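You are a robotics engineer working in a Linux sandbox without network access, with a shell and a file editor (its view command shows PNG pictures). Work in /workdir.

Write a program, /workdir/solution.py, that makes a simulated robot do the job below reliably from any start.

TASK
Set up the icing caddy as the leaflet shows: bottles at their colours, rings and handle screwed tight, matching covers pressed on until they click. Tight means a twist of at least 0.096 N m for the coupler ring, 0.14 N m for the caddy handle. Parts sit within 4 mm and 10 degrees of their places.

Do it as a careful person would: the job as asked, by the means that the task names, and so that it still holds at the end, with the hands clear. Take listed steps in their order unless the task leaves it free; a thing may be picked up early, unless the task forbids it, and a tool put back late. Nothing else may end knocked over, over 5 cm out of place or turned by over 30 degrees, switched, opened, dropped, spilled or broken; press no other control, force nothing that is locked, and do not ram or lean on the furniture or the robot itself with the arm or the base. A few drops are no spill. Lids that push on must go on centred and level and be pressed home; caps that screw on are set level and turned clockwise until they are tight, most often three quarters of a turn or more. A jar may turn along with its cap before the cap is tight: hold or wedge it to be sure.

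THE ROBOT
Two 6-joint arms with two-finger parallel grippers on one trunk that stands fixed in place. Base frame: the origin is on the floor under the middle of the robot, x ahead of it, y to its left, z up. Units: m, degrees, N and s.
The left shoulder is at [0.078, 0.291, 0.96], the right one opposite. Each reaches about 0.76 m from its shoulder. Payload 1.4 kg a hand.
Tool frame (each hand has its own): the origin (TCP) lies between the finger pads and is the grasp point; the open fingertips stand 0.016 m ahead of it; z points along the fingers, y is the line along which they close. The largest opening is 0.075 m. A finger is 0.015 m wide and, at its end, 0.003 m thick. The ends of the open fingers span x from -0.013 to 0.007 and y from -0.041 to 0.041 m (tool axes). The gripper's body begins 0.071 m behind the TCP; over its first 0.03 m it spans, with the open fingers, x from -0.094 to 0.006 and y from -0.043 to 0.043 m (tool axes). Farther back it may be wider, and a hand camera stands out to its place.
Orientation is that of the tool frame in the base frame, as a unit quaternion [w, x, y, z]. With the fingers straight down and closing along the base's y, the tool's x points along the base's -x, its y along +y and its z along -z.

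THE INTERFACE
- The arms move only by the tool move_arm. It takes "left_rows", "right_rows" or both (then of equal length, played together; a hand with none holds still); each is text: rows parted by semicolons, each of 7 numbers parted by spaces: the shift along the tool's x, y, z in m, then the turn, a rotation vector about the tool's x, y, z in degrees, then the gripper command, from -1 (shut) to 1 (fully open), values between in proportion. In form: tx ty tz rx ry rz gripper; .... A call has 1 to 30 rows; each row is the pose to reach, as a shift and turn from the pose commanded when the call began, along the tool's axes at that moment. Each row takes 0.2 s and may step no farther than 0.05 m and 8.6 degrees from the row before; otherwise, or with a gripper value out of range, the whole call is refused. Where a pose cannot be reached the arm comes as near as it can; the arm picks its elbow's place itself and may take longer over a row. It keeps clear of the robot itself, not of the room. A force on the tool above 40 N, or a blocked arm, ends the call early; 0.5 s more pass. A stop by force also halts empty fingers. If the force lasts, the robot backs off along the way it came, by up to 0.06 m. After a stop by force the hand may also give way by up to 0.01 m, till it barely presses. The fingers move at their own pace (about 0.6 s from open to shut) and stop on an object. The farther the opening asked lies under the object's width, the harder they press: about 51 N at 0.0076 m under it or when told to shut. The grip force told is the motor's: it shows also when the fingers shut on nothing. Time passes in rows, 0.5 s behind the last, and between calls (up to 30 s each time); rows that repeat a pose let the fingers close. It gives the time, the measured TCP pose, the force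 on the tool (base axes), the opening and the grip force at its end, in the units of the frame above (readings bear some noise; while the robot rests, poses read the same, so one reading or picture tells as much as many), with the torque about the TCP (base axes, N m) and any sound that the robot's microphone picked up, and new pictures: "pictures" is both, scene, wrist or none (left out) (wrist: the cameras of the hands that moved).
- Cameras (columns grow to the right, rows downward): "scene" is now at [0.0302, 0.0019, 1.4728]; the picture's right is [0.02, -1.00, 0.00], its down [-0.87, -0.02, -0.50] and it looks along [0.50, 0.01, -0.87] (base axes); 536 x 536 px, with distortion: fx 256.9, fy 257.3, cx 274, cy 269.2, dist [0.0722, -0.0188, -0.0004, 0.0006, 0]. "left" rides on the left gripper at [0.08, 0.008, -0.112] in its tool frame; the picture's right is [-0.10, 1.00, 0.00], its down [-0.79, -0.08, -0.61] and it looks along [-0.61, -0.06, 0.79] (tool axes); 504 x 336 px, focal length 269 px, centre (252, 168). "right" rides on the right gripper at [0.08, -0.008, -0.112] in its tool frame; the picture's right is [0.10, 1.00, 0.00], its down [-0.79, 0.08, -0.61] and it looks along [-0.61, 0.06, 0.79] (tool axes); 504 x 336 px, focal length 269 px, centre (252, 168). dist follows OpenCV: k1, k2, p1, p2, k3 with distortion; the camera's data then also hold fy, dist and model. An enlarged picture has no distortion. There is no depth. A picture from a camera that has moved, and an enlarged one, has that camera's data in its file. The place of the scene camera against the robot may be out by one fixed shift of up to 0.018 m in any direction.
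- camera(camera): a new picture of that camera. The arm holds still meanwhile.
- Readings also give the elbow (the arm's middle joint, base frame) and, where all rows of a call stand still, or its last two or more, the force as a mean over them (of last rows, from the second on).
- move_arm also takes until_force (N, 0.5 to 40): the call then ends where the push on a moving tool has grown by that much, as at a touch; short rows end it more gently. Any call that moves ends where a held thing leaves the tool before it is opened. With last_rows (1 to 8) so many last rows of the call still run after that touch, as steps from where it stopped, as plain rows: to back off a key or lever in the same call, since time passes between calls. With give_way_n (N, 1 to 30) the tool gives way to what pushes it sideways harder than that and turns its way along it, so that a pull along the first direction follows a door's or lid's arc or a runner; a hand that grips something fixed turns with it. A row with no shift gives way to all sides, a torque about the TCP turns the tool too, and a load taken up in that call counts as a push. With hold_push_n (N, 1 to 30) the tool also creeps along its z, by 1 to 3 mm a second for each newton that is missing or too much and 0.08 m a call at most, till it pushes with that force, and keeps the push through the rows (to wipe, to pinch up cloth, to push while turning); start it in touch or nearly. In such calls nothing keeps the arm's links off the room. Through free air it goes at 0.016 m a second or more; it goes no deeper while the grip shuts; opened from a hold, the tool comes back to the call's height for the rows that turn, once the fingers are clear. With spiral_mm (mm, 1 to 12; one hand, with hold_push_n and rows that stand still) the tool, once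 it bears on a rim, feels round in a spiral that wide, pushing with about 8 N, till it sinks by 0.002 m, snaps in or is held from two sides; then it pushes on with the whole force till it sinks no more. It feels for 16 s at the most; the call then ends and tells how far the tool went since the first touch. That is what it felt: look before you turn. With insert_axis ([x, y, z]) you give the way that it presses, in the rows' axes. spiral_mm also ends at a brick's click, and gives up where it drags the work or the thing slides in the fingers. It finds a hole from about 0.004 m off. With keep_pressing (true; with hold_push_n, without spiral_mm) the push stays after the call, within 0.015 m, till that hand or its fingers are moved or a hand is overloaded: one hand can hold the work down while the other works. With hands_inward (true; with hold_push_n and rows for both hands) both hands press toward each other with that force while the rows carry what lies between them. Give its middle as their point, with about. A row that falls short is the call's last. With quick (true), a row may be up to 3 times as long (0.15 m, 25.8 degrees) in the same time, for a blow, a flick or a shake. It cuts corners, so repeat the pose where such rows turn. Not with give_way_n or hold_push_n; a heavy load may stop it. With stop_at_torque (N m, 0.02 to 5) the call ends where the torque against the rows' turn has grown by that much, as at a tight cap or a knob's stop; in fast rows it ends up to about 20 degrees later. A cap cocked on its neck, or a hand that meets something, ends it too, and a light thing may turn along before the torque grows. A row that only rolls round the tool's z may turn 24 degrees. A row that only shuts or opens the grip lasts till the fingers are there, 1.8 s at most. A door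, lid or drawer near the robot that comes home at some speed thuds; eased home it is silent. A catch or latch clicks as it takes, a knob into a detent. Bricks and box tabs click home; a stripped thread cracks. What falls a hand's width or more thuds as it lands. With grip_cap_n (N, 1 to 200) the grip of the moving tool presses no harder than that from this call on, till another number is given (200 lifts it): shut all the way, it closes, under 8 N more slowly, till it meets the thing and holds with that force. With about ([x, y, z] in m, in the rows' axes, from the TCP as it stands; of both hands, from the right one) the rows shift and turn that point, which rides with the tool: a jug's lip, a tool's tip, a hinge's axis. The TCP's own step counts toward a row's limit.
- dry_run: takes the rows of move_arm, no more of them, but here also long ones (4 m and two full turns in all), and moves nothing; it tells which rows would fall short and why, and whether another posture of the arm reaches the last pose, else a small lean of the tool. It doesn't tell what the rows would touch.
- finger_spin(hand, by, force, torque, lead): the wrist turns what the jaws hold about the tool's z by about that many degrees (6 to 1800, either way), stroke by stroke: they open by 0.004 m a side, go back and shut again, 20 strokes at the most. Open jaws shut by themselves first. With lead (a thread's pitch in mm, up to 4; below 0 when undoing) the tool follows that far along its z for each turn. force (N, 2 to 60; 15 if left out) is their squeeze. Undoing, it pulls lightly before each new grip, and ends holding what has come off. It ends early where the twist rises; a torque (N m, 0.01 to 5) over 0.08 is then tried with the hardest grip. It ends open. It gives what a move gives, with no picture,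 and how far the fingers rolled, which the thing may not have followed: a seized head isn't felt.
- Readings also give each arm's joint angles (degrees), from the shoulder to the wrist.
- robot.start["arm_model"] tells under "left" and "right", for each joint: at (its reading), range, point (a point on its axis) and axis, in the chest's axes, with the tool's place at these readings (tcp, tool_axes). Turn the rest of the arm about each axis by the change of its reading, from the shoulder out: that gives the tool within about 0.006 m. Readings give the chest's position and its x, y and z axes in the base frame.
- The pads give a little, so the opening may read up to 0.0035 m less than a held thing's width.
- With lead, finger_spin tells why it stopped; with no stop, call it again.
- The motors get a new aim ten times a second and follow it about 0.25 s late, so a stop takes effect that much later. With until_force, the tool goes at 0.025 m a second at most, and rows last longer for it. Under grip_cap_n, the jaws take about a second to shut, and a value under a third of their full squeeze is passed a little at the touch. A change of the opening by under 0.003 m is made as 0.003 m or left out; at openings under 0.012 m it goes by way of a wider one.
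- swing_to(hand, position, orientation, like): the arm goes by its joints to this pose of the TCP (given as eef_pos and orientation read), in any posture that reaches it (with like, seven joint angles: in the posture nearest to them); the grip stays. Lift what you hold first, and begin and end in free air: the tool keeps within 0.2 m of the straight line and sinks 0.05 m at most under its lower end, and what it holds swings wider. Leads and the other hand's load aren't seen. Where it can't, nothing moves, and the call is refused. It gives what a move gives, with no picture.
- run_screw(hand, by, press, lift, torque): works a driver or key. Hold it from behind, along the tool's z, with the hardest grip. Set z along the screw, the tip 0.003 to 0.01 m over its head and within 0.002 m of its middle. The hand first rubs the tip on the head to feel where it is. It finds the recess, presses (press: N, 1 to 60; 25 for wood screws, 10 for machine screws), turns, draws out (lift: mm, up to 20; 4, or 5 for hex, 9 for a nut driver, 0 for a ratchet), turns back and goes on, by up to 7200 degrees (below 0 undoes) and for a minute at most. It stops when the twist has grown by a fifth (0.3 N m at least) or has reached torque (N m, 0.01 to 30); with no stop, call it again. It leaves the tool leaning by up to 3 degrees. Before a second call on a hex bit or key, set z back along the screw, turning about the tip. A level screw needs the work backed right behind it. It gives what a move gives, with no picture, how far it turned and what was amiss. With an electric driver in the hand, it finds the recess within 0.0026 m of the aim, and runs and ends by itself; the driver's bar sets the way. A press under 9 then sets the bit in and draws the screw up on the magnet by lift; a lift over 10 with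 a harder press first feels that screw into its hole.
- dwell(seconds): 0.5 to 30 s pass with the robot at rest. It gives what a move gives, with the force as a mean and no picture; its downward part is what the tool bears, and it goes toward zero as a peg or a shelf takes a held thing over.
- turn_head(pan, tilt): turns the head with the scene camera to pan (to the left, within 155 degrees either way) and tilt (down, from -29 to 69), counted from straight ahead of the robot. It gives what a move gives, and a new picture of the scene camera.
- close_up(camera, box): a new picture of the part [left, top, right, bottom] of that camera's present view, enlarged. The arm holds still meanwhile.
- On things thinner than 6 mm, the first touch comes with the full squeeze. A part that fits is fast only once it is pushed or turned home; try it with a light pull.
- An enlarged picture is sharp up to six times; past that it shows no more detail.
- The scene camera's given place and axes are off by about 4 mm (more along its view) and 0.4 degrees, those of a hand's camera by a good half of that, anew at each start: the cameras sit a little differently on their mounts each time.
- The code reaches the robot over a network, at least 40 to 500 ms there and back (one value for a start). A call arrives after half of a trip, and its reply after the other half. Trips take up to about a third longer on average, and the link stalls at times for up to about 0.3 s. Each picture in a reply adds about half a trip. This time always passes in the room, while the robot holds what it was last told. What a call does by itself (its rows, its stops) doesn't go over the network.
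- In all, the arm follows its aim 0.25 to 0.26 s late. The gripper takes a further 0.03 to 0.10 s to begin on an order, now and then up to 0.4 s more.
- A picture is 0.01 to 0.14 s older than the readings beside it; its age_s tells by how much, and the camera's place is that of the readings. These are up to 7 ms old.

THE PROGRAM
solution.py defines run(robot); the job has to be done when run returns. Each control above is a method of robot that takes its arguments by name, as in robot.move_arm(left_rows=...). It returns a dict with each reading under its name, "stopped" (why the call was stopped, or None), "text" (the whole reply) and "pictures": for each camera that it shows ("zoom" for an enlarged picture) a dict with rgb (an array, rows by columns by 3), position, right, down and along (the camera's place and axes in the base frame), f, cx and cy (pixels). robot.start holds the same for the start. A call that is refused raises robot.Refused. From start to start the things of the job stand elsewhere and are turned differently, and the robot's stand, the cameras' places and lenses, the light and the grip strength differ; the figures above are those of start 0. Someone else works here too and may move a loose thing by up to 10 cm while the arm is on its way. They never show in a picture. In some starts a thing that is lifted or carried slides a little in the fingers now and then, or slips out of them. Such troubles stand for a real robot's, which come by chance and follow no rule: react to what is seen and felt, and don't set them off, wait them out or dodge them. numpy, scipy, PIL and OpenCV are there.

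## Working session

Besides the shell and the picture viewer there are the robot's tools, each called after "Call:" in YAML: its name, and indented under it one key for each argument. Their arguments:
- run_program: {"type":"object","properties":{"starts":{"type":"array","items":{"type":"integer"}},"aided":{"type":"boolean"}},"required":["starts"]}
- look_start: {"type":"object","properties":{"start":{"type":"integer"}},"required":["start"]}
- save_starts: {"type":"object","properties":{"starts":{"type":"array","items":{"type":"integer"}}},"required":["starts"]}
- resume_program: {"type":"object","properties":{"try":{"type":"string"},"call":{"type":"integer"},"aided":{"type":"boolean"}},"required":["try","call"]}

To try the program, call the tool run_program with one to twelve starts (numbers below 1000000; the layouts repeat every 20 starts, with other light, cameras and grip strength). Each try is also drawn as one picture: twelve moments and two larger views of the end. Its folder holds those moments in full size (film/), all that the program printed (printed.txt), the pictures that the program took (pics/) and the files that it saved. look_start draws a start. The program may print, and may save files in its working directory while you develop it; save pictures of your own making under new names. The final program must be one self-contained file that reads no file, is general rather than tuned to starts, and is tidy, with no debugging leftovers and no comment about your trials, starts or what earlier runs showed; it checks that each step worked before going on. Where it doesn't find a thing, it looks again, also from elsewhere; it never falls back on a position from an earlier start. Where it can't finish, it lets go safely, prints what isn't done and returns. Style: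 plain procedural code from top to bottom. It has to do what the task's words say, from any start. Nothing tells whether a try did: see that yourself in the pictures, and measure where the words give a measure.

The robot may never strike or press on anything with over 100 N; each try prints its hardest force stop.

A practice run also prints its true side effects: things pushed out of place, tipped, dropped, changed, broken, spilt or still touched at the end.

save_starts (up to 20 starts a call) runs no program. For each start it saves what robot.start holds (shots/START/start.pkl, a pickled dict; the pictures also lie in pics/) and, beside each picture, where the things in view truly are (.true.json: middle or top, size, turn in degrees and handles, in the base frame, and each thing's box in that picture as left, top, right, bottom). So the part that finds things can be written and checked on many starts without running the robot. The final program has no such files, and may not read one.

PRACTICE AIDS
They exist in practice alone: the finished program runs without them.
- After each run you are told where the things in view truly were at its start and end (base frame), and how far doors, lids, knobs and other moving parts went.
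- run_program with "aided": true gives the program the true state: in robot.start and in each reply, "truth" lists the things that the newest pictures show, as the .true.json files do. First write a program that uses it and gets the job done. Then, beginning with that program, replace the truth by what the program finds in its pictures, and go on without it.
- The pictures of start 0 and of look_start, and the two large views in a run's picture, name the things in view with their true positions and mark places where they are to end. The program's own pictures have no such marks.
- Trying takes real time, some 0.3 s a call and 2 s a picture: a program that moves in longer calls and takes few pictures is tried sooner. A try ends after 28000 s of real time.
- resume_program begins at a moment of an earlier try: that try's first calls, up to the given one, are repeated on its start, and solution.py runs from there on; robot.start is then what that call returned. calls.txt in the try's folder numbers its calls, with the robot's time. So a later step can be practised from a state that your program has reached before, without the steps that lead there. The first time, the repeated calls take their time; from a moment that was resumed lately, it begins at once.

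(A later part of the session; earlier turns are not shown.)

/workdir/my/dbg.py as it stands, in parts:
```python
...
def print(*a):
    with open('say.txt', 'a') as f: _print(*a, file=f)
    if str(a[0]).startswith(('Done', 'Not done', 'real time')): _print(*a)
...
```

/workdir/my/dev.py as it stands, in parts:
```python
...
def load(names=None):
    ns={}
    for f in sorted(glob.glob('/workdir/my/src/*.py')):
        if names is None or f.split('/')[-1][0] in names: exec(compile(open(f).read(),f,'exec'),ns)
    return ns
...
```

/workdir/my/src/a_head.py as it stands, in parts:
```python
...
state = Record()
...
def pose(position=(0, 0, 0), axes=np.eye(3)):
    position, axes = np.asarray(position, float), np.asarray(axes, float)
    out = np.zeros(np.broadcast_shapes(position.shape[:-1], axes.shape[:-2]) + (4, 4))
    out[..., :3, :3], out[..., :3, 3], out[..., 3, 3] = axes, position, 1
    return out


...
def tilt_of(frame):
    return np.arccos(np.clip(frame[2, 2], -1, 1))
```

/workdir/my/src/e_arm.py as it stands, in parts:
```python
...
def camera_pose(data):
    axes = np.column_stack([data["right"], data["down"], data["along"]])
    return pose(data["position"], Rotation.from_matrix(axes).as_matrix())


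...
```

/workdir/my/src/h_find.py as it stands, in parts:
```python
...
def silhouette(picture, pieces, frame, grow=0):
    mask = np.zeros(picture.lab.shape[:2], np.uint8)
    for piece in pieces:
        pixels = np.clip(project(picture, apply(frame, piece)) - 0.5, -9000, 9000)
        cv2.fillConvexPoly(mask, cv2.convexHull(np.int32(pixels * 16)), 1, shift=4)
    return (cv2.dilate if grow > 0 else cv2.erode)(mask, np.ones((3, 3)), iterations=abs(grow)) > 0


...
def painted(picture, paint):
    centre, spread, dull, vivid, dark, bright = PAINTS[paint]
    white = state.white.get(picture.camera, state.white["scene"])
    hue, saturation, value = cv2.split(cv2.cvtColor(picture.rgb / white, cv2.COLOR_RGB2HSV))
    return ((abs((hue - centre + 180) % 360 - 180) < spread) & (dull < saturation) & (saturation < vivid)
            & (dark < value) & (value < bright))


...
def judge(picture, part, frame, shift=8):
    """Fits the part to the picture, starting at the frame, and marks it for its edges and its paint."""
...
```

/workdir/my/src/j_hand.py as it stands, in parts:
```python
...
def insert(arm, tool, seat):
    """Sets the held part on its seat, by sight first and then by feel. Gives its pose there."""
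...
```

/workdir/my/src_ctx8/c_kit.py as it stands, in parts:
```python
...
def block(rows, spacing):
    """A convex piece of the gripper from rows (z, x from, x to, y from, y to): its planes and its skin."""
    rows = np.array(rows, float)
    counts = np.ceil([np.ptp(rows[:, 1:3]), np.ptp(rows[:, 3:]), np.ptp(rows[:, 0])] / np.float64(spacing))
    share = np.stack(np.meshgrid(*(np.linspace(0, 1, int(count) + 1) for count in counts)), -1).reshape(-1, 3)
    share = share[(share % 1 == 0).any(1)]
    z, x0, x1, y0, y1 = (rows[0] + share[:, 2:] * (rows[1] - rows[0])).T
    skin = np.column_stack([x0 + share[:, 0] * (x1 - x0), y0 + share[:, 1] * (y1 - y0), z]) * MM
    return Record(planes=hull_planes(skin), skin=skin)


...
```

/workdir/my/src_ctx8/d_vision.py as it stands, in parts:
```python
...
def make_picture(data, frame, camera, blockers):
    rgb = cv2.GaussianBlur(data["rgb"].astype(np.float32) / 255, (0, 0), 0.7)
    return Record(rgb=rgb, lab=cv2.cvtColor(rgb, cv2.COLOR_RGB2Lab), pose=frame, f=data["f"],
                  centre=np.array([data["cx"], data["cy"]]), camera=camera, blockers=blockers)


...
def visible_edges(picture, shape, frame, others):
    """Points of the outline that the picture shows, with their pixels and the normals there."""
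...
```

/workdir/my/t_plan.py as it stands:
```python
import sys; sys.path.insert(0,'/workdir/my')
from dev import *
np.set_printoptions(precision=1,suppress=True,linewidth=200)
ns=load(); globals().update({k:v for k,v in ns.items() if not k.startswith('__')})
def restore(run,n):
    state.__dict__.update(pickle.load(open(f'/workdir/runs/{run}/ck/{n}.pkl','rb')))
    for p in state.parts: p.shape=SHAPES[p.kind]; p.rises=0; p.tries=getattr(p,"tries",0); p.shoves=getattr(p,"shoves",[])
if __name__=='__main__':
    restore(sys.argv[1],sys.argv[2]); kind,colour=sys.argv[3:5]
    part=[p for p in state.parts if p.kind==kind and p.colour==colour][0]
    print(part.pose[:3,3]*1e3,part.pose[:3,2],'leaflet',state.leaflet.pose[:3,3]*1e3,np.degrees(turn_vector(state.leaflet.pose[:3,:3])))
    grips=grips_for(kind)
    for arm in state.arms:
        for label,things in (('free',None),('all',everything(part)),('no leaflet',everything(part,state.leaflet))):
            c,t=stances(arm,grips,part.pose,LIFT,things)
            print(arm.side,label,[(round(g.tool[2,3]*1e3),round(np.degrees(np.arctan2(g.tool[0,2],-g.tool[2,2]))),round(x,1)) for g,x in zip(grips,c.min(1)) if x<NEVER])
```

```bash
cd /workdir && cat > tmp/t_h.py <<'E'
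import sys; sys.path.insert(0,'/workdir/my')
from t_plan import *
run=sys.argv[1]; L=pickle.load(open(f'/workdir/runs/{run}/log.pkl','rb')); ims=[]
for ck,n in zip(sys.argv[2::2],map(int,sys.argv[3::2])):
    restore(run,ck); d=dict(L[n][2]['pictures']['zoom']); d['rgb']=cv2.imdecode(d['rgb'],1)
    pic=make_picture(d,state.head_error@camera_pose(d),'scene',[]); part=[p for p in state.parts if p.kind=='handle'][0]
    f=judge(pic,part,part.pose if part.pose is not None else state.peg.pose); mask=painted(pic,'handle'); sh=part.shape
    body=silhouette(pic,sh.pieces[:1],f.pose); halo=silhouette(pic,sh.pieces,f.pose,7)&~silhouette(pic,sh.pieces,f.pose,3)
    hsv=cv2.cvtColor(pic.rgb/state.white['scene'],cv2.COLOR_RGB2HSV)
    print(n,'mark',f.mark,'support',f.support,'body',mask[body].mean(),'halo',mask[halo].mean(),f.pose[:3,3]*1e3,'peg',state.peg.pose[:3,3]*1e3,np.degrees(tilt_of(f.pose)),'white',state.white['scene']*255)
    print('  body hsv',np.percentile((hsv[body]+[30,0,0])%360-[30,0,0],[10,50,90],axis=0).T.round(2).tolist(),'halo',np.percentile(hsv[halo],[10,50,90],axis=0).T.round(2).tolist())
    im=d['rgb'][...,::-1].copy(); im2=im.copy(); im2[mask]=(255,0,255)
    for u,v in visible_edges(pic,sh,f.pose,[])[1].astype(int): im2[v,u]=(0,255,0)
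    ims+=[im,im2]
cv2.imwrite('/workdir/tmp/m.png',np.hstack(ims))
E
python3 tmp/t_h.py 031_start23 214 220; grep -h "handle" runs/03[01]_*/say.txt | grep -E "^\[1[0-9]\] search" | cut -c1-90 | sort | tr '\n' ' ' | sed 's/\[1[0-9]\] search handle//g; s/array//g; s/np.float64//g'
```

```text
220 mark 0.30370859974331127 support 0.6583496975802213 body 0.27698924731182795 halo 0.0 [432.5 277.4 774.6] peg [432.5 279.8 774.6] 0.24158110426301588 white [94.1 89.9 82.9]
  body hsv [[19.56, 22.09, 25.34], [0.28, 0.39, 0.45], [0.41, 0.48, 0.72]] halo [[33.48, 37.5, 158.44], [0.02, 0.08, 0.31], [0.81, 1.0, 1.37]]
 0.45 (([0.42, 0.38, 0.78]), (0.0))  0.47 (([0.42, 0.38, 0.78]), (0.0))  0.53 (([0.43, 0.28, 0.77]), (0.0))  0.54 (([0.36, 0.1 , 0.77]), (86.0))  0.54 (([0.43, 0.16, 0.78]), (93.0))  0.55 (([0.4 , 0.23, 0.79]), (91.0))  0.55 (([0.42, 0.32, 0.77]), (0.0))  0.56 (([0.4 , 0.23, 0.79]), (90.0))  0.56 (([0.42, 0.28, 0.76]), (0.0))  0.56 (([0.42, 0.32, 0.77]), (0.0))  0.56 (([0.43, 0.16, 0.78]), (93.0))  0.58 (([0.35, 0.14, 0.77]), (78.0))  0.58 (([0.43, 0.27, 0.78]), (0.0))  0.59 (([0.29, 0.44, 0.76]), (81.0))  0.59 (([0.32, 0.33, 0.77]), (84.0))  0.59 (([0.33, 0.17, 0.76]), (80.0))  0.6 (([0.42, 0.24, 0.78]), (91.0))  0.61 (([0.32, 0.18, 0.77]), (80.0))  0.62 (([0.32, 0.18, 0.77]), (81.0))  0.66 (([0.43, 0.24, 0.78]), (0.0))  0.68 (([0.42, 0.22, 0.77]), (0.0))  0.68 (([0.42, 0.22, 0.77]), (0.0))  0.69 (([0.42, 0.23, 0.77]), (0.0))  0.69 (([0.42, 0.28, 0.77]), (0.0)) 
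```

View /workdir/tmp/m.png

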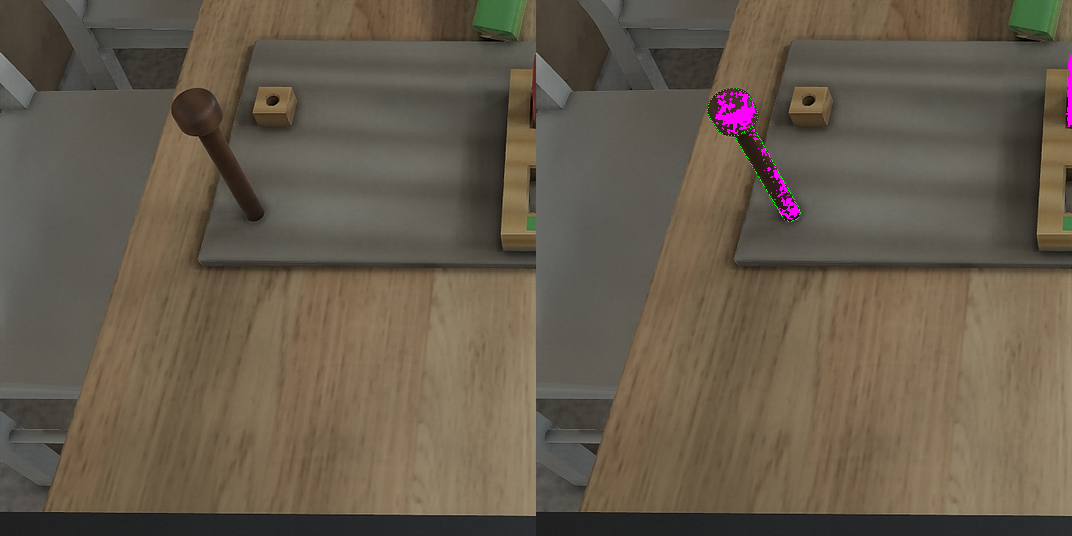

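```bash
cd /workdir && wc -l my/src/* && ls runs | tail -20
```

```text
    87 my/src/a_head.py
    68 my/src/b_shapes.py
    53 my/src/c_kit.py
   168 my/src/d_vision.py
   221 my/src/e_arm.py
   146 my/src/f_room.py
   110 my/src/g_look.py
   256 my/src/h_find.py
   267 my/src/i_plan.py
   479 my/src/j_hand.py
   160 my/src/k_job.py
  2015 total
030_start17
030_start19
030_start26
030_start27
030_start29
030_start34
030_start4
030_start5
031_start1
031_start16
031_start17
031_start22
031_start23
031_start28
031_start32
031_start34
031_start35
031_start38
031_start4
031_start5
```

```bash
cd /workdir && cat my/src/a_head.py my/src/b_shapes.py my/src/c_kit.py
```

```text
"""Sets up the icing caddy: brush, bottles, tips, rings, covers and handle, in the leaflet's order.

All poses are 4 x 4 matrices in metres. The world frame is the base frame as the head camera sees it.
A part's frame lies in the middle of its foot with z along its axis; the caddy's lies in the middle of its top.
"""
import contextlib
import functools
import itertools
from types import SimpleNamespace as Record

import cv2
import numpy as np
from scipy.optimize import least_squares, linear_sum_assignment
from scipy.sparse.csgraph import dijkstra
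from scipy.spatial import ConvexHull
from scipy.spatial.transform import Rotation

MM = 0.001
DEG = np.pi / 180
UP = np.array([0.0, 0.0, 1.0])
SIDES = {"left": 1, "right": -1}

state = Record()


class Trouble(Exception):
    """A step did not work; the caller looks again and tries anew."""


class Hindered(Trouble):
    """The hand has met something and stays where it has got to."""


# ---------------------------------------------------------------- poses

def pose(position=(0, 0, 0), axes=np.eye(3)):
    position, axes = np.asarray(position, float), np.asarray(axes, float)
    out = np.zeros(np.broadcast_shapes(position.shape[:-1], axes.shape[:-2]) + (4, 4))
    out[..., :3, :3], out[..., :3, 3], out[..., 3, 3] = axes, position, 1
    return out


def turn(vector):
    vector = np.array(vector, float)
    return Rotation.from_rotvec(vector.reshape(-1, 3)).as_matrix().reshape(vector.shape + (3,))


def turn_vector(axes):
    return Rotation.from_matrix(axes).as_rotvec()


def inverse(frame):
    return np.linalg.inv(frame)


def apply(frame, points):
    return np.asarray(points) @ np.swapaxes(frame[..., :3, :3], -1, -2) + (
        frame[:3, 3] if frame.ndim == 2 else frame[..., None, :3, 3])


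def shifted(frame, shift):
    return pose(shift) @ frame


def turned(frame, vector, pivot):
    axes = turn(vector)
    return pose(pivot - axes @ pivot, axes) @ frame


def unit(vector):
    return vector / (np.linalg.norm(vector, axis=-1, keepdims=True) + 1e-12)


def norm(vector):
    return np.linalg.norm(vector, axis=-1)


def between(a, b):
    """The shortest turn that lays direction a on direction b."""
    axis = np.cross(a, b)
    return unit(axis) * np.arctan2(norm(axis), a @ b)


def tilt_of(frame):
    return np.arccos(np.clip(frame[2, 2], -1, 1))


# ---------------------------------------------------------------- shapes

def sections(rows, count, stretch):
    """Cross-sections (height, half width[, corner radius]) in mm, as rings of points."""
    angle = (np.arange(count) + 0.5) * 2 * np.pi / count
    cos, sin = np.cos(angle), np.sin(angle)
    rings = []
    for row in rows:
        height, half, corner = row[0], row[1], row[-1]
        rings.append(np.column_stack([np.sign(cos) * (half - corner) + corner * cos,
                                      np.sign(sin) * (half - corner + stretch) + corner * sin,
                                      np.full(count, height)]))
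    return np.array(rings) * MM


def strokes(start, end, first, second, sharp, spacing):
    """Samples of straight edges: point, direction, the normals of the two faces, sharpness."""
    length = norm(end - start)
    count = np.maximum(np.round(length / spacing), 1).astype(int)
    edge = np.repeat(np.arange(len(start)), count)
    share = (np.arange(len(edge)) - (np.cumsum(count) - count)[edge] + 0.5) / count[edge]
    table = np.column_stack([start, unit(end - start), first, second, sharp])[edge]
    table[:, :3] += (end - start)[edge] * share[:, None]
    return table[length[edge] > 0.2 * MM]


def loft_edges(rows, stretch, spacing):
    rings = sections(rows, 12 if rows[0][-1] < 1 < rows[0][1] else 40 if rows[0][1] > 6 else 20, stretch)
    following = np.roll(rings, -1, axis=1)
    faces = unit(np.cross(following[1:] - rings[:-1], rings[1:] - following[:-1]))
    caps = np.concatenate([np.broadcast_to(-UP, faces[:1].shape), faces, np.broadcast_to(UP, faces[:1].shape)])
    tables = []
    for edge in ((rings, following, caps[:-1], caps[1:]),
                 (rings[:-1], rings[1:], np.roll(faces, 1, axis=1), faces)):
        start, end, first, second = (part.reshape(-1, 3) for part in edge)
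        tables.append(strokes(start, end, first, second, (first * second).sum(1) < 0.6, spacing))
    return np.vstack(tables)


def mark(height, facing, half, corner=None, centre=(0, 0), stretch=0, spacing=2 * MM):
    """An outline on a level face: the rim of a hole or of a label."""
    count = 4 if corner == 0 else max(16, 4 * int(half * 0.8))
    ring = sections([(height, half, half if corner is None else corner)], count, stretch)[0]
    ring += np.array([*centre, 0]) * MM
    normal = np.tile(UP * facing, (count, 1))
    return strokes(ring, np.roll(ring, -1, axis=0), normal, normal, np.ones(count), spacing)


def hull_planes(points):
    planes = ConvexHull(points).equations
    return planes[np.unique(planes.round(4), axis=0, return_index=True)[1]]


def solid(lofts, marks=(), stretch=0, spacing=2 * MM):
    """A shape made of convex lofts: edges for the cameras, planes and skin points for clearance."""
    edges = np.vstack([loft_edges(rows, stretch, spacing) for rows in lofts] + list(marks))
    pieces = [sections(rows, 12, stretch).reshape(-1, 3) for rows in lofts]
    skin = edges[np.unique(np.round(edges[:, :3] / (9 * MM)), axis=0, return_index=True)[1], :3]
    low, high = edges[:, 2].min(), edges[:, 2].max()
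    middle = np.array([0, 0, (low + high) / 2])
    return Record(edges=edges, pieces=pieces, hulls=[hull_planes(piece) for piece in pieces], skin=skin,
                  corners=np.vstack(pieces), height=high, middle=middle, size=norm(edges[:, :3] - middle).max())


def box(half_x, half_y, low, high, marks=(), spacing=4 * MM):
    return solid([[(low, half_x, 0.1), (high, half_x, 0.1)]], marks, half_y - half_x, spacing)


# ---------------------------------------------------------------- the kit and the gripper (sizes in mm)

SOCKETS = np.array([[42, 42, 0], [42, -42, 0], [-42, 42, 0], [-42, -42, 0]]) * MM
LABELS = SOCKETS * [75 / 42, 1, 0]
BRUSH_HOLE = np.array([-68, 0, 0]) * MM
CADDY_HEIGHT, TRAY_HEIGHT = 32.3 * MM, 12 * MM

CADDY = solid([[(-32.3, 85, 0.1), (0, 85, 0.1)]],
              [mark(0, 1, 23.15, 0, socket[:2] / MM, spacing=4 * MM) for socket in SOCKETS]
              + [mark(0, 1, 6.5, 0, label[:2] / MM, 15.5, 4 * MM) for label in LABELS]
              + [mark(0, 1, 7.25, None, BRUSH_HOLE[:2] / MM, spacing=4 * MM)], spacing=5 * MM)
CADDY.edges = CADDY.edges[CADDY.edges[:, 2] > -0.1 * MM]
TRAY = box(120, 339.5, -12, 0, spacing=3 * MM)
HOLDER, PEG = box(14.5, 14.5, 0, 20), solid([[(0, 3.3), (14, 3.3)]])
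HOLDER_PLACE, PEG_PLACE = np.array([[30, 300, 0], [-75, 300, 0]]) * MM
LEAFLET = box(1.5, 210, 0, 300, spacing=8 * MM)
STAND = box(215, 500, -300, 0, spacing=0.1)

SHAPES = {
    "brush": solid([[(0, 4.8), (74, 4.8)], [(74, 4.8), (81, 5.5), (109, 0.5)]]),
    "bottle": solid([[(0, 19, 5.4), (1.3, 19.95, 6.4), (76.3, 19.95, 6.4), (85.8, 13.9, 11)],
                     [(85.8, 13.9), (99.7, 13.9)], [(99.7, 9.6), (107.7, 9.6), (110.8, 6.4)]], [mark(110.8, 1, 5)]),
    "tip": solid([[(0.1, 12), (12.7, 12), (37.9, 3.95)]],
                 [mark(0.1, 1, 13.9), mark(37.9, 1, 3.4), mark(0, -1, 13.9), mark(0, -1, 10.5)]),
    "ring": solid([[(0, 18.8), (15.4, 18.8), (16.5, 17.8)]], [mark(16.5, 1, 17.8), mark(16.5, 1, 12.35), mark(0, -1, 15)]),
    "cover": solid([[(0, 15.5), (37, 15.5), (40, 13.5)]], [mark(40, 1, 13.5), mark(0, -1, 13.5)]),
    "handle": solid([[(0, 7.45), (134.4, 7.45)], [(134.4, 7.45), (142.7, 15.25), (158, 15.25), (160.4, 14.3), (162, 11.7)]]),
}


def block(rows, spacing):
    """A convex piece of the gripper from rows (z, x from, x to, y from, y to): its planes and its skin."""
    rows = np.array(rows, float)
    counts = np.ceil([np.ptp(rows[:, 1:3]), np.ptp(rows[:, 3:]), np.ptp(rows[:, 0])] / np.float64(spacing))
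    share = np.stack(np.meshgrid(*(np.linspace(0, 1, int(count) + 1) for count in counts)), -1).reshape(-1, 3)
    share = share[(share % 1 == 0).any(1)]
    z, x0, x1, y0, y1 = (rows[0] + share[:, 2:] * (rows[1] - rows[0])).T
    skin = np.column_stack([x0 + share[:, 0] * (x1 - x0), y0 + share[:, 1] * (y1 - y0), z]) * MM
    return Record(planes=hull_planes(skin), skin=skin)


FINGER = [block([(16, -6, 7, 0, 3), (-15, -33, 7, 0, 6)], 6),
          block([(-15, -33, 7, 0, 6), (-48, -70, 7, 0, 18)], 11),
          block([(-48, -70, 7, 0, 18), (-58, -98, 7, 0, 24)], 14),
          block([(-58, -98, 7, 0, 28), (-80, -98, 7, 0, 28)], 22)]
PALM = [block([(-65, -98, 7, -47, 47), (-100, -98, 7, -47, 47)], 13),
        block([(-100, -76, -12, -31, 31), (-205, -76, -12, -31, 31)], 21),
        block([(-121, -12, 78, -14, 14), (-133, -12, 78, -14, 14)], 14)]
CAMERA_PLACE = np.array([90, 0, -125]) * MM
CAMERA_SKIN = apply(pose(CAMERA_PLACE, turn([0, -38 * DEG, 0])), block([(z, -14, 14, -22, 22) for z in (-14, 15)], 15).skin)
# The motor that stands out from the wrist, and the forearm's end, round the wrist's middle.
WRIST_SKIN = np.vstack([sections([(height, 37) for height in (35, 56, 78, 100)], 12, 0).reshape(-1, 3), [0, 0, 0.1],
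                        sections([(-36, 22), (0, 40)], 8, 0).reshape(-1, 3) - [0.074, 0, 0]])
```

```bash
cd /workdir && cat my/src/d_vision.py my/src/e_arm.py
```

```text
# ---------------------------------------------------------------- pictures and edge fitting

def project(picture, points):
    local = (points - picture.pose[:3, 3]) @ picture.pose[:3, :3]
    return local[..., :2] / np.maximum(local[..., 2:], 1e-3) * picture.f + picture.centre


def inside(picture, pixels, border=3):
    height, width = picture.lab.shape[:2]
    return (pixels > border).all(-1) & (pixels < [width - border, height - border]).all(-1)


def sample(image, pixels):
    grid = pixels.reshape(-1, pixels.shape[-2], 2).astype(np.float32) - 0.5
    values = cv2.remap(image, grid, None, cv2.INTER_LINEAR, borderMode=cv2.BORDER_REPLICATE)
    return values.reshape(pixels.shape[:-1] + image.shape[2:])


def make_picture(data, frame, camera, blockers):
    rgb = cv2.GaussianBlur(data["rgb"].astype(np.float32) / 255, (0, 0), 0.7)
    return Record(rgb=rgb, lab=cv2.cvtColor(rgb, cv2.COLOR_RGB2Lab), pose=frame, f=data["f"],
                  centre=np.array([data["cx"], data["cy"]]), camera=camera, blockers=blockers)


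def placed(hulls, frame):
    return [planes @ inverse(frame) for planes in hulls]


def hidden(hulls, eye, points, slack=0.4 * MM):
    """Which points lie behind or in one of the convex hulls, seen from the eye."""
    out = np.zeros(len(points), bool)
    for planes in hulls:
        far = points @ planes[:, :3].T + planes[:, 3] + slack
        near = planes[:, :3] @ eye + planes[:, 3] + slack
        share = near / (near - far + 1e-12)
        enter = np.where(near > 0, share, 0).max(1)
        leave = np.where(far > 0, share, 1).min(1)
        out |= (enter < leave) & ~((near > 0) & (far > 0)).any(1)
    return out


def outline(shape, frame, eye):
    """The edge samples of a shape that face the eye, in the shape's frame."""
    eye = apply(inverse(frame), eye)
    edges = shape.edges
    first, second = (((eye - edges[:, :3]) * edges[:, k:k + 3]).sum(1) > 0 for k in (6, 9))
    edges = edges[(first != second) | (first & (edges[:, 12] > 0))]
    return edges[~hidden(shape.hulls, eye, edges[:, :3])]


def visible_edges(picture, shape, frame, others):
    """Points of the outline that the picture shows, with their pixels and the normals there."""
    eye = picture.pose[:3, 3]
    edges = outline(shape, frame, eye)
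    points = apply(frame, edges[:, :3])
    pixels = project(picture, points)
    along = project(picture, points + edges[:, 3:6] @ frame[:3, :3].T * MM) - pixels
    keep = inside(picture, pixels) & (norm(along) > 0.25 * picture.f * MM / norm(points - eye))
    keep[keep] = ~hidden(picture.blockers + list(others), eye, points[keep], -0.3 * MM)
    cells = np.round(pixels[keep] * norm(points[:1] - eye).sum() / picture.f / (1.5 * MM)) @ [1, 1j]
    keep = np.flatnonzero(keep)[np.unique(cells, return_index=True)[1]]
    return edges[keep, :3], pixels[keep], unit(along[keep])[:, ::-1] * [1, -1]


def find_edges(picture, pixels, normals, reach):
    """Along each normal, the offset in pixels to the likeliest colour edge, and that edge's strength."""
    steps = np.arange(-np.ceil(reach) - 1, np.ceil(reach) + 1.1, 0.5)
    lines = pixels[:, None] + steps[:, None] * normals[:, None]
    across = normals[:, None, ::-1] * [1, -1]
    profile = sum(sample(picture.lab, lines + k * across) for k in (-1.5, 0, 1.5)) / 3
    slope = norm(profile[:, 2:] - profile[:, :-2])
    before, here, after = slope[:, :-2], slope[:, 1:-1], slope[:, 2:]
    merit = ((here >= before) & (here > after)) * here / (here + 3) * np.exp(-0.5 * (steps[2:-2] / reach) ** 2)
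    row, best = np.arange(len(pixels)), merit.argmax(1)
    before, here, after = before[row, best], here[row, best], after[row, best]
    offset = steps[2:-2][best] + 0.25 * (before - after) / np.minimum(before - 2 * here + after, -1e-6)
    return np.clip(offset, -reach - 1, reach + 1), np.where(merit[row, best] > 0, here, 0)


def edge_terms(picture, shape, frame, pivot, reach, others):
    """Normal equations for a shift of the shape and a turn about the pivot, and how well its edges lie."""
    local, pixels, normals = visible_edges(picture, shape, frame, others)
    if len(local) < 6:
        return np.zeros((6, 6)), np.zeros(6), np.zeros(0)
    points = apply(frame, local)
    depth = (points - picture.pose[:3, 3]) @ picture.pose[:3, 2]
    scale = picture.f / np.median(depth)
    reach = max(reach * scale, 1.5)
    offset, strength = find_edges(picture, pixels, normals, reach)
    slant = -((pixels - picture.centre) * normals).sum(1)
    push = np.column_stack([normals * picture.f, slant]) / depth[:, None] @ picture.pose[:3, :3].T
    rows = np.column_stack([push, np.cross(points - pivot, push)])
    trust = np.clip((strength - 0.5) / 1.5, 0, 1)
    spread = max(reach / 3, 0.5)
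    weight = trust / (1 + (offset / spread) ** 2) / (2 * spread) ** 2
    support = strength / (strength + 1.5) * np.exp(-0.5 * (offset / max(0.5 * MM * scale, 0.7)) ** 2)
    return rows.T @ (rows * weight[:, None]), rows.T @ (offset * weight), support


def doubt(shift, tilt, axes=np.eye(3)):
    """Covariance of a pose from standard deviations in mm and degrees along the given axes."""
    deviation = np.r_[np.broadcast_to(shift, 3) * MM, np.broadcast_to(tilt, 3) * DEG]
    basis = np.kron(np.eye(2), axes)
    return basis @ np.diag(deviation ** 2) @ basis.T


def fit(pictures, shape, frame, prior, reach=4 * MM, others=(), pivot=None, start=None):
    """Moves the shape from the expected frame, within the prior, till its edges lie on those in the pictures."""
    pivot = apply(frame, shape.middle) if pivot is None else pivot
    anchor = apply(inverse(frame), pivot)
    stiffness = np.linalg.inv(prior)
    current = frame if start is None else start
    while True:
        centre = apply(current, anchor)
        change = np.r_[centre - pivot, turn_vector(current[:3, :3] @ frame[:3, :3].T)]
        terms = [edge_terms(picture, shape, current, centre, reach, others) for picture in pictures]
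        information = sum(term[0] for term in terms)
        if reach < 0.45 * MM:
            break
        step = np.linalg.solve(information + stiffness, sum(term[1] for term in terms) - stiffness @ change)
        current = shifted(turned(current, step[3:], centre), step[:3])
        reach *= 0.75
    support = np.concatenate([term[2] for term in terms])
    return Record(pose=current, pivot=centre, information=information, count=len(support),
                  support=support.sum() / (len(support) + 3), doubt=np.linalg.inv(information + stiffness))


def onto_level(picture, pixels, height):
    """Where the rays through the pixels meet a level plane."""
    rays = np.concatenate([(pixels - picture.centre) / picture.f, np.ones_like(pixels[..., :1])], -1)
    rays = rays @ picture.pose[:3, :3].T
    return picture.pose[:3, 3] + rays * (height - picture.pose[2, 3]) / np.minimum(rays[..., 2:], -1e-3)


def edge_field(picture, blur):
    """Edge directions at twice their angle, so that light to dark and dark to light count alike."""
    gx, gy = (cv2.Sobel(picture.lab, cv2.CV_32F, *order, scale=1 / 8) for order in ((1, 0), (0, 1)))
    field = np.dstack([(gx * gx - gy * gy).sum(2), 2 * (gx * gy).sum(2)])
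    return cv2.GaussianBlur(field / ((gx * gx + gy * gy).sum(2, keepdims=True) + 1.5 ** 2), (0, 0), blur)


def doubled(normals):
    return np.column_stack([normals[:, 0] ** 2 - normals[:, 1] ** 2, 2 * normals.prod(1)])


def scan(picture, field, shape, frame, radius, others=()):
    """Slides the shape's outline over the picture: how well it lies at best, and the frame shifted there."""
    pixels, normals = visible_edges(picture, shape, frame, others)[1:]
    if len(pixels) < 12:
        return 0.0, frame
    corner = pixels.min(0).astype(int)
    column, row = (pixels - corner).astype(int).T
    stamp = np.zeros((row.max() + 1, column.max() + 1, 2), np.float32)
    np.add.at(stamp, (row, column), doubled(normals))
    middle = apply(frame, shape.middle)
    slide = int(radius * picture.f / norm(middle - picture.pose[:3, 3])) + 1
    crop = np.float32([[1, 0, slide - corner[0]], [0, 1, slide - corner[1]]])
    window = cv2.warpAffine(field, crop, (stamp.shape[1] + 2 * slide, stamp.shape[0] + 2 * slide), None, cv2.INTER_NEAREST)
    _, score, _, peak = cv2.minMaxLoc(cv2.matchTemplate(window, stamp, cv2.TM_CCORR))
    found = onto_level(picture, project(picture, middle) + np.array(peak) - slide, middle[2])
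    return score / (len(pixels) + 5), shifted(frame, found - middle)


def best_scans(picture, shape, frames, radius, count, blur=1.5, others=()):
    field = edge_field(picture, blur)
    results = sorted((scan(picture, field, shape, frame, radius, others) for frame in frames), key=lambda r: -r[0])
    return [frame for _, frame in results[:count]]

# ---------------------------------------------------------------- arm kinematics

JOINT_RANGE = np.array([[-148, -88, 2, -88, 2, -118], [173, 118, 148, 88, 178, 118]]) * DEG
UPPER_ARM, FOREARM, FOREARM_BEND, WRIST = 0.264, np.hypot(0.245, 0.06), np.arctan2(0.06, 0.245), 0.074
TOOL_LENGTH, TOOL_OFFSET, SHOULDER_OFFSET = 0.1663, 0.044, 0.02
STIFFNESS = np.array([80, 80, 80, 10, 10, 10])

# The error model: joint offsets, sag by lever, the hand camera's place and axes, the shoulder's place.
MODEL_DOUBT = np.r_[[3 * DEG] * 6, [1 * DEG] * 6, [2 * MM] * 3, [0.3 * DEG] * 3, [15 * MM] * 3]


def in_plane(swing, angle):
    """The direction that leans from the vertical by an angle, in the arm's plane."""
    return np.stack([np.cos(swing) * np.sin(angle), np.sin(swing) * np.sin(angle), np.cos(angle)], -1)


def links(sign, joints):
    """Shoulder, elbow, the forearm's end and the tool's pose at these joint angles."""
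    q = np.moveaxis(joints, -1, 0)
    swing, bend = -sign * q[0], q[1] + q[2] + q[3]
    lean, roll = sign * (q[4][..., None] - np.pi / 2), -sign * q[5][..., None]
    shoulder = np.array([0.06, 0.3 * sign, 0.96]) + SHOULDER_OFFSET * in_plane(swing, np.pi / 2 + 0 * swing)
    elbow = shoulder + UPPER_ARM * in_plane(swing, q[1])
    end = elbow + FOREARM * in_plane(swing, q[1] + q[2] - FOREARM_BEND)
    ahead, back = in_plane(swing, bend), in_plane(swing, bend + np.pi / 2)
    z = ahead * np.cos(lean) + np.cross(ahead, back) * np.sin(lean)
    x = back * np.cos(roll) + np.cross(z, back) * np.sin(roll)
    tip = end + WRIST * ahead + TOOL_LENGTH * z + TOOL_OFFSET * x
    return shoulder, elbow, end, pose(tip, np.stack([x, np.cross(z, x), z], -1))


def forward(sign, joints):
    return links(sign, joints)[3]


def solve(sign, tool, offsets=0):
    """Joint angles for tool poses, and how far they stay from the joints' ends (below zero: out of reach)."""
    x, z = tool[..., :3, 0], tool[..., :3, 2]
    wrist = tool[..., :3, 3] - TOOL_LENGTH * z - TOOL_OFFSET * x - [0.06, 0.3 * sign, 0.96]
    swing = np.arctan2(wrist[..., 1], wrist[..., 0])
    outward = z[..., 0] * np.cos(swing) + z[..., 1] * np.sin(swing)
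    lean = np.arcsin(np.clip(z[..., 1] * np.cos(swing) - z[..., 0] * np.sin(swing), -1, 1))
    bend = np.pi - np.arctan2(outward, -z[..., 2])
    out = norm(wrist[..., :2]) - SHOULDER_OFFSET - WRIST * np.sin(bend)
    rise = wrist[..., 2] - WRIST * np.cos(bend)
    stretch = (out ** 2 + rise ** 2 - UPPER_ARM ** 2 - FOREARM ** 2) / (2 * UPPER_ARM * FOREARM)
    fold = np.arccos(np.clip(stretch, -1, 1))
    lift = np.arctan2(out, rise) - np.arctan2(FOREARM * np.sin(fold), UPPER_ARM + FOREARM * np.cos(fold))
    back = in_plane(swing, bend + np.pi / 2)
    roll = np.arctan2((x * np.cross(z, back)).sum(-1), (x * back).sum(-1))
    joints = np.stack([-sign * swing, lift, fold + FOREARM_BEND, bend - lift - fold - FOREARM_BEND,
                       np.pi / 2 + sign * lean, -sign * roll], -1)
    motors = joints - offsets
    margin = np.minimum(motors - JOINT_RANGE[0], JOINT_RANGE[1] - motors).min(-1)
    return joints, np.minimum(margin, np.where(stretch < 1, (motors[..., 2] - FOREARM_BEND) / 2 - 4 * DEG, -stretch))


def jacobian(sign, joints):
    """How the tool's point (rows 0 to 2) and axes (rows 3 to 5) move with each joint."""
    here, there = forward(sign, joints)[..., None, :, :], forward(sign, joints[..., None, :] + 1e-5 * np.eye(6))
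    spin = np.cross(here[..., :3, :3], there[..., :3, :3], axis=-2).sum(-1) / 2
    return np.swapaxes(np.concatenate([(there - here)[..., :3, 3], spin], -1), -1, -2) / 1e-5


def joint_error(sign, joints, model):
    return model[:6] + model[6:12] * jacobian(sign, joints)[..., 2, :]


def true_tool(sign, motors, model):
    return shifted(forward(sign, motors + joint_error(sign, motors, model)), model[18:])


def true_camera(arm, motors, model):
    return true_tool(arm.sign, motors, model) @ arm.mount @ pose(model[12:15], turn(model[15:18]))


def tool_of(arm):
    return true_tool(arm.sign, arm.motors, arm.model)


def joints_for(arm, tool):
    return solve(arm.sign, shifted(tool, -arm.model[18:]), arm.model[:6])


def joints_of(arm):
    return joints_for(arm, tool_of(arm))[0]


def hand_axes(azimuth, tilt):
    """The fingers lean toward the azimuth by the tilt and close along a level line; the camera hangs below."""
    z, x = in_plane(azimuth, np.pi - tilt), in_plane(azimuth, 1.5 * np.pi - tilt)
    return np.stack([x, np.cross(z, x), z], -1)


# ---------------------------------------------------------------- orders to the robot

# A tremor of the aims keeps the joints from sticking; faded out, it leaves them in the middle of their friction.
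TREMOR = np.array([1, 1, -1, -1, 1, 1])
FADE = np.r_[np.linspace(2.2, 0.8, 12), 0]
WEIGHTS = {"bottle": 1.6, "handle": 0.25}


def camera_pose(data):
    axes = np.column_stack([data["right"], data["down"], data["along"]])
    return pose(data["position"], Rotation.from_matrix(axes).as_matrix())


def read_motors(reply, side):
    """The joint readings, made finer by the tool's position, which is given with more digits."""
    motors = np.delete(reply[side + "_joint angles"], 2) * DEG
    slope = jacobian(SIDES[side], motors)[:3]
    rest = reply[side + "_eef_pos"] - forward(SIDES[side], motors)[:3, 3]
    return motors + slope.T @ np.linalg.solve(slope @ slope.T + 0.05 ** 2 * np.eye(3), rest)


def make_arm(start, side):
    motors, lens, width = read_motors(start, side), start["pictures"][side], start[side + "_gripper_width"]
    return Record(side=side, sign=SIDES[side], motors=motors, aim=motors, model=np.zeros(21), lens=lens,
                  mount=inverse(forward(SIDES[side], motors)) @ camera_pose(lens), opening=width, width=width,
                  held=None, hold=None, grip=None, push=np.zeros(3), trim=np.zeros(3), retreat=None, synced=False)


def resync(arm):
    """Rows count from the commanded pose, which is known only roughly at the start and after a stop."""
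    tool = forward(arm.sign, arm.aim)
    try:
        state.robot.swing_to(hand=arm.side, position=tool[:3, 3].tolist(), like=np.insert(arm.aim / DEG, 2, 0).tolist(),
                             orientation=np.roll(Rotation.from_matrix(tool[:3, :3]).as_quat(), 1).tolist())
        arm.synced = True
    except state.robot.Refused:
        arm.synced = False


def send(arm, aims, **options):
    """Plays up to 30 joint aims as rows of move_arm. Tells whether all of them ran."""
    steps = inverse(forward(arm.sign, arm.aim)) @ forward(arm.sign, aims)
    rows = np.column_stack([steps[:, :3, 3], turn_vector(steps[:, :3, :3]) / DEG,
                            np.full(len(aims), np.clip(arm.opening / 0.0375 - 1, -1, 1))])
    text = ";".join(" ".join(f"{value:.5f}" for value in row) for row in rows)
    reply = state.robot.move_arm(**{arm.side + "_rows": text}, **options)
    cut_short = bool(reply["stopped"]) or any("out of reach" in key for key in reply)
    arm.motors, arm.width = read_motors(reply, arm.side), reply[arm.side + "_gripper_width"]
    arm.torque = np.array(reply[arm.side + "_ft_torque"])
    arm.aim = arm.motors if cut_short else aims[-1]
    state.clicks += sum(sound in str(reply.get("heard")) for sound in ("click", "snap"))
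    if cut_short:
        resync(arm)
    if arm.held and ("left the tool" in str(reply["stopped"]) or arm.width < arm.hold.width - 7 * MM):
        part, arm.held, arm.push = arm.held, None, np.zeros(3)
        part.pose, state.slipped = None, part
        raise Trouble(f"the {name(part)} slipped out of the fingers")
    return not cut_short


def subdivide(sign, aims, pace):
    """Puts rows between the aims so that no step is longer than the pace allows (1 is the robot's limit)."""
    rows = []
    for start, end in zip(aims[:-1], aims[1:]):
        tools = forward(sign, np.linspace(start, end, 9))
        shift = norm(np.diff(tools[:, :3, 3], axis=0)).max() / 0.05
        spin = norm(turn_vector(tools[1:, :3, :3] @ np.swapaxes(tools[:-1, :3, :3], 1, 2))).max() / (8.6 * DEG)
        rows += list(np.linspace(start, end, int(8 * max(shift, spin) / pace) + 2)[1:])
    return np.array(rows)


def follow(arm, path, push=(0, 0, 0), fade=True, **options):
    """Takes the arm through true joint angles, a row each, while its push on the work grows to the given one."""
    slopes = jacobian(arm.sign, path)
    errors = joint_error(arm.sign, path - joint_error(arm.sign, path - arm.model[:6], arm.model), arm.model)
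    forces = np.linspace(arm.push, push, len(path) + 1)[1:] + UP * WEIGHTS.get(arm.held and arm.held.kind, 0)
    aims = path - errors + (forces[:, None] @ slopes[:, :3])[:, 0] / STIFFNESS
    friction = (np.array([0.33, 0.25, 0.7, 0.6, 0.45, 0.33]) + 1.5 * abs(slopes[:, 2]) * np.eye(6)[1]) * DEG
    lead = np.clip(np.diff(np.vstack([joints_of(arm), path]), axis=0) / friction, -1, 1)
    beat = (-1) ** np.arange(len(path) + len(FADE))[:, None] * TREMOR
    rows = aims + friction * (lead + 1.5 * (1 - abs(lead)) * beat[:len(path)])
    arm.push = np.array(push, float)
    for first in range(0, len(path), 16):
        last = min(first + 16, len(path)) - 1
        if fade and last == len(path) - 1:
            ending = aims[last] + friction[last] * FADE[:, None] * beat[len(path):]
        else:
            ending = aims[last] + friction[last] * lead[last]
        batch = np.clip(np.vstack([rows[first:last + 1], ending]), JOINT_RANGE[0] + DEG, JOINT_RANGE[1] - DEG)
        batch = subdivide(arm.sign, np.vstack([arm.aim, batch]), 0.97)
        if not all(send(arm, batch[k:k + 30], **options) for k in range(0, len(batch), 30)):
            arm.push = np.zeros(3)
            return False
    return True


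def line(start, end, step):
    """Tool poses on the straight way from one pose to another."""
    spin = turn_vector(end[:3, :3] @ start[:3, :3].T)
    count = int(max(norm(end[:3, 3] - start[:3, 3]), norm(spin) * 0.2) / step) + 1
    share = np.arange(1, count + 1)[:, None] / count
    return pose(start[:3, 3] + share * (end[:3, 3] - start[:3, 3]), turn(share * spin) @ start[:3, :3])


def trace(arm, tools, **options):
    joints, margin = joints_for(arm, shifted(tools, arm.trim))
    if margin.min() < -3 * DEG:
        raise Trouble("a move is out of reach")
    if not follow(arm, joints, **options):
        raise Hindered(f"the {arm.side} hand was stopped")


def glide(arm, tool, step=6 * MM, **options):
    trace(arm, line(tool_of(arm), tool, step), **options)


def reach(arm, tool, within=1.2 * MM):
    """Glides to a pose in free air and trims the aim by what is left over."""
    for _ in range(3):
        glide(arm, tool)
        rest = (tool - tool_of(arm))[:3, 3]
        if norm(rest) > 9 * MM:
            raise Hindered(f"something is in the way of the {arm.side} hand")
        arm.trim = np.clip(arm.trim + 0.6 * rest, -4 * MM, 4 * MM)
        if norm(rest) < within:
            break
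    say("  reach", _, -rest / MM, round(norm(turn_vector(tool_of(arm)[:3, :3] @ tool[:3, :3].T)) / DEG, 2))
```

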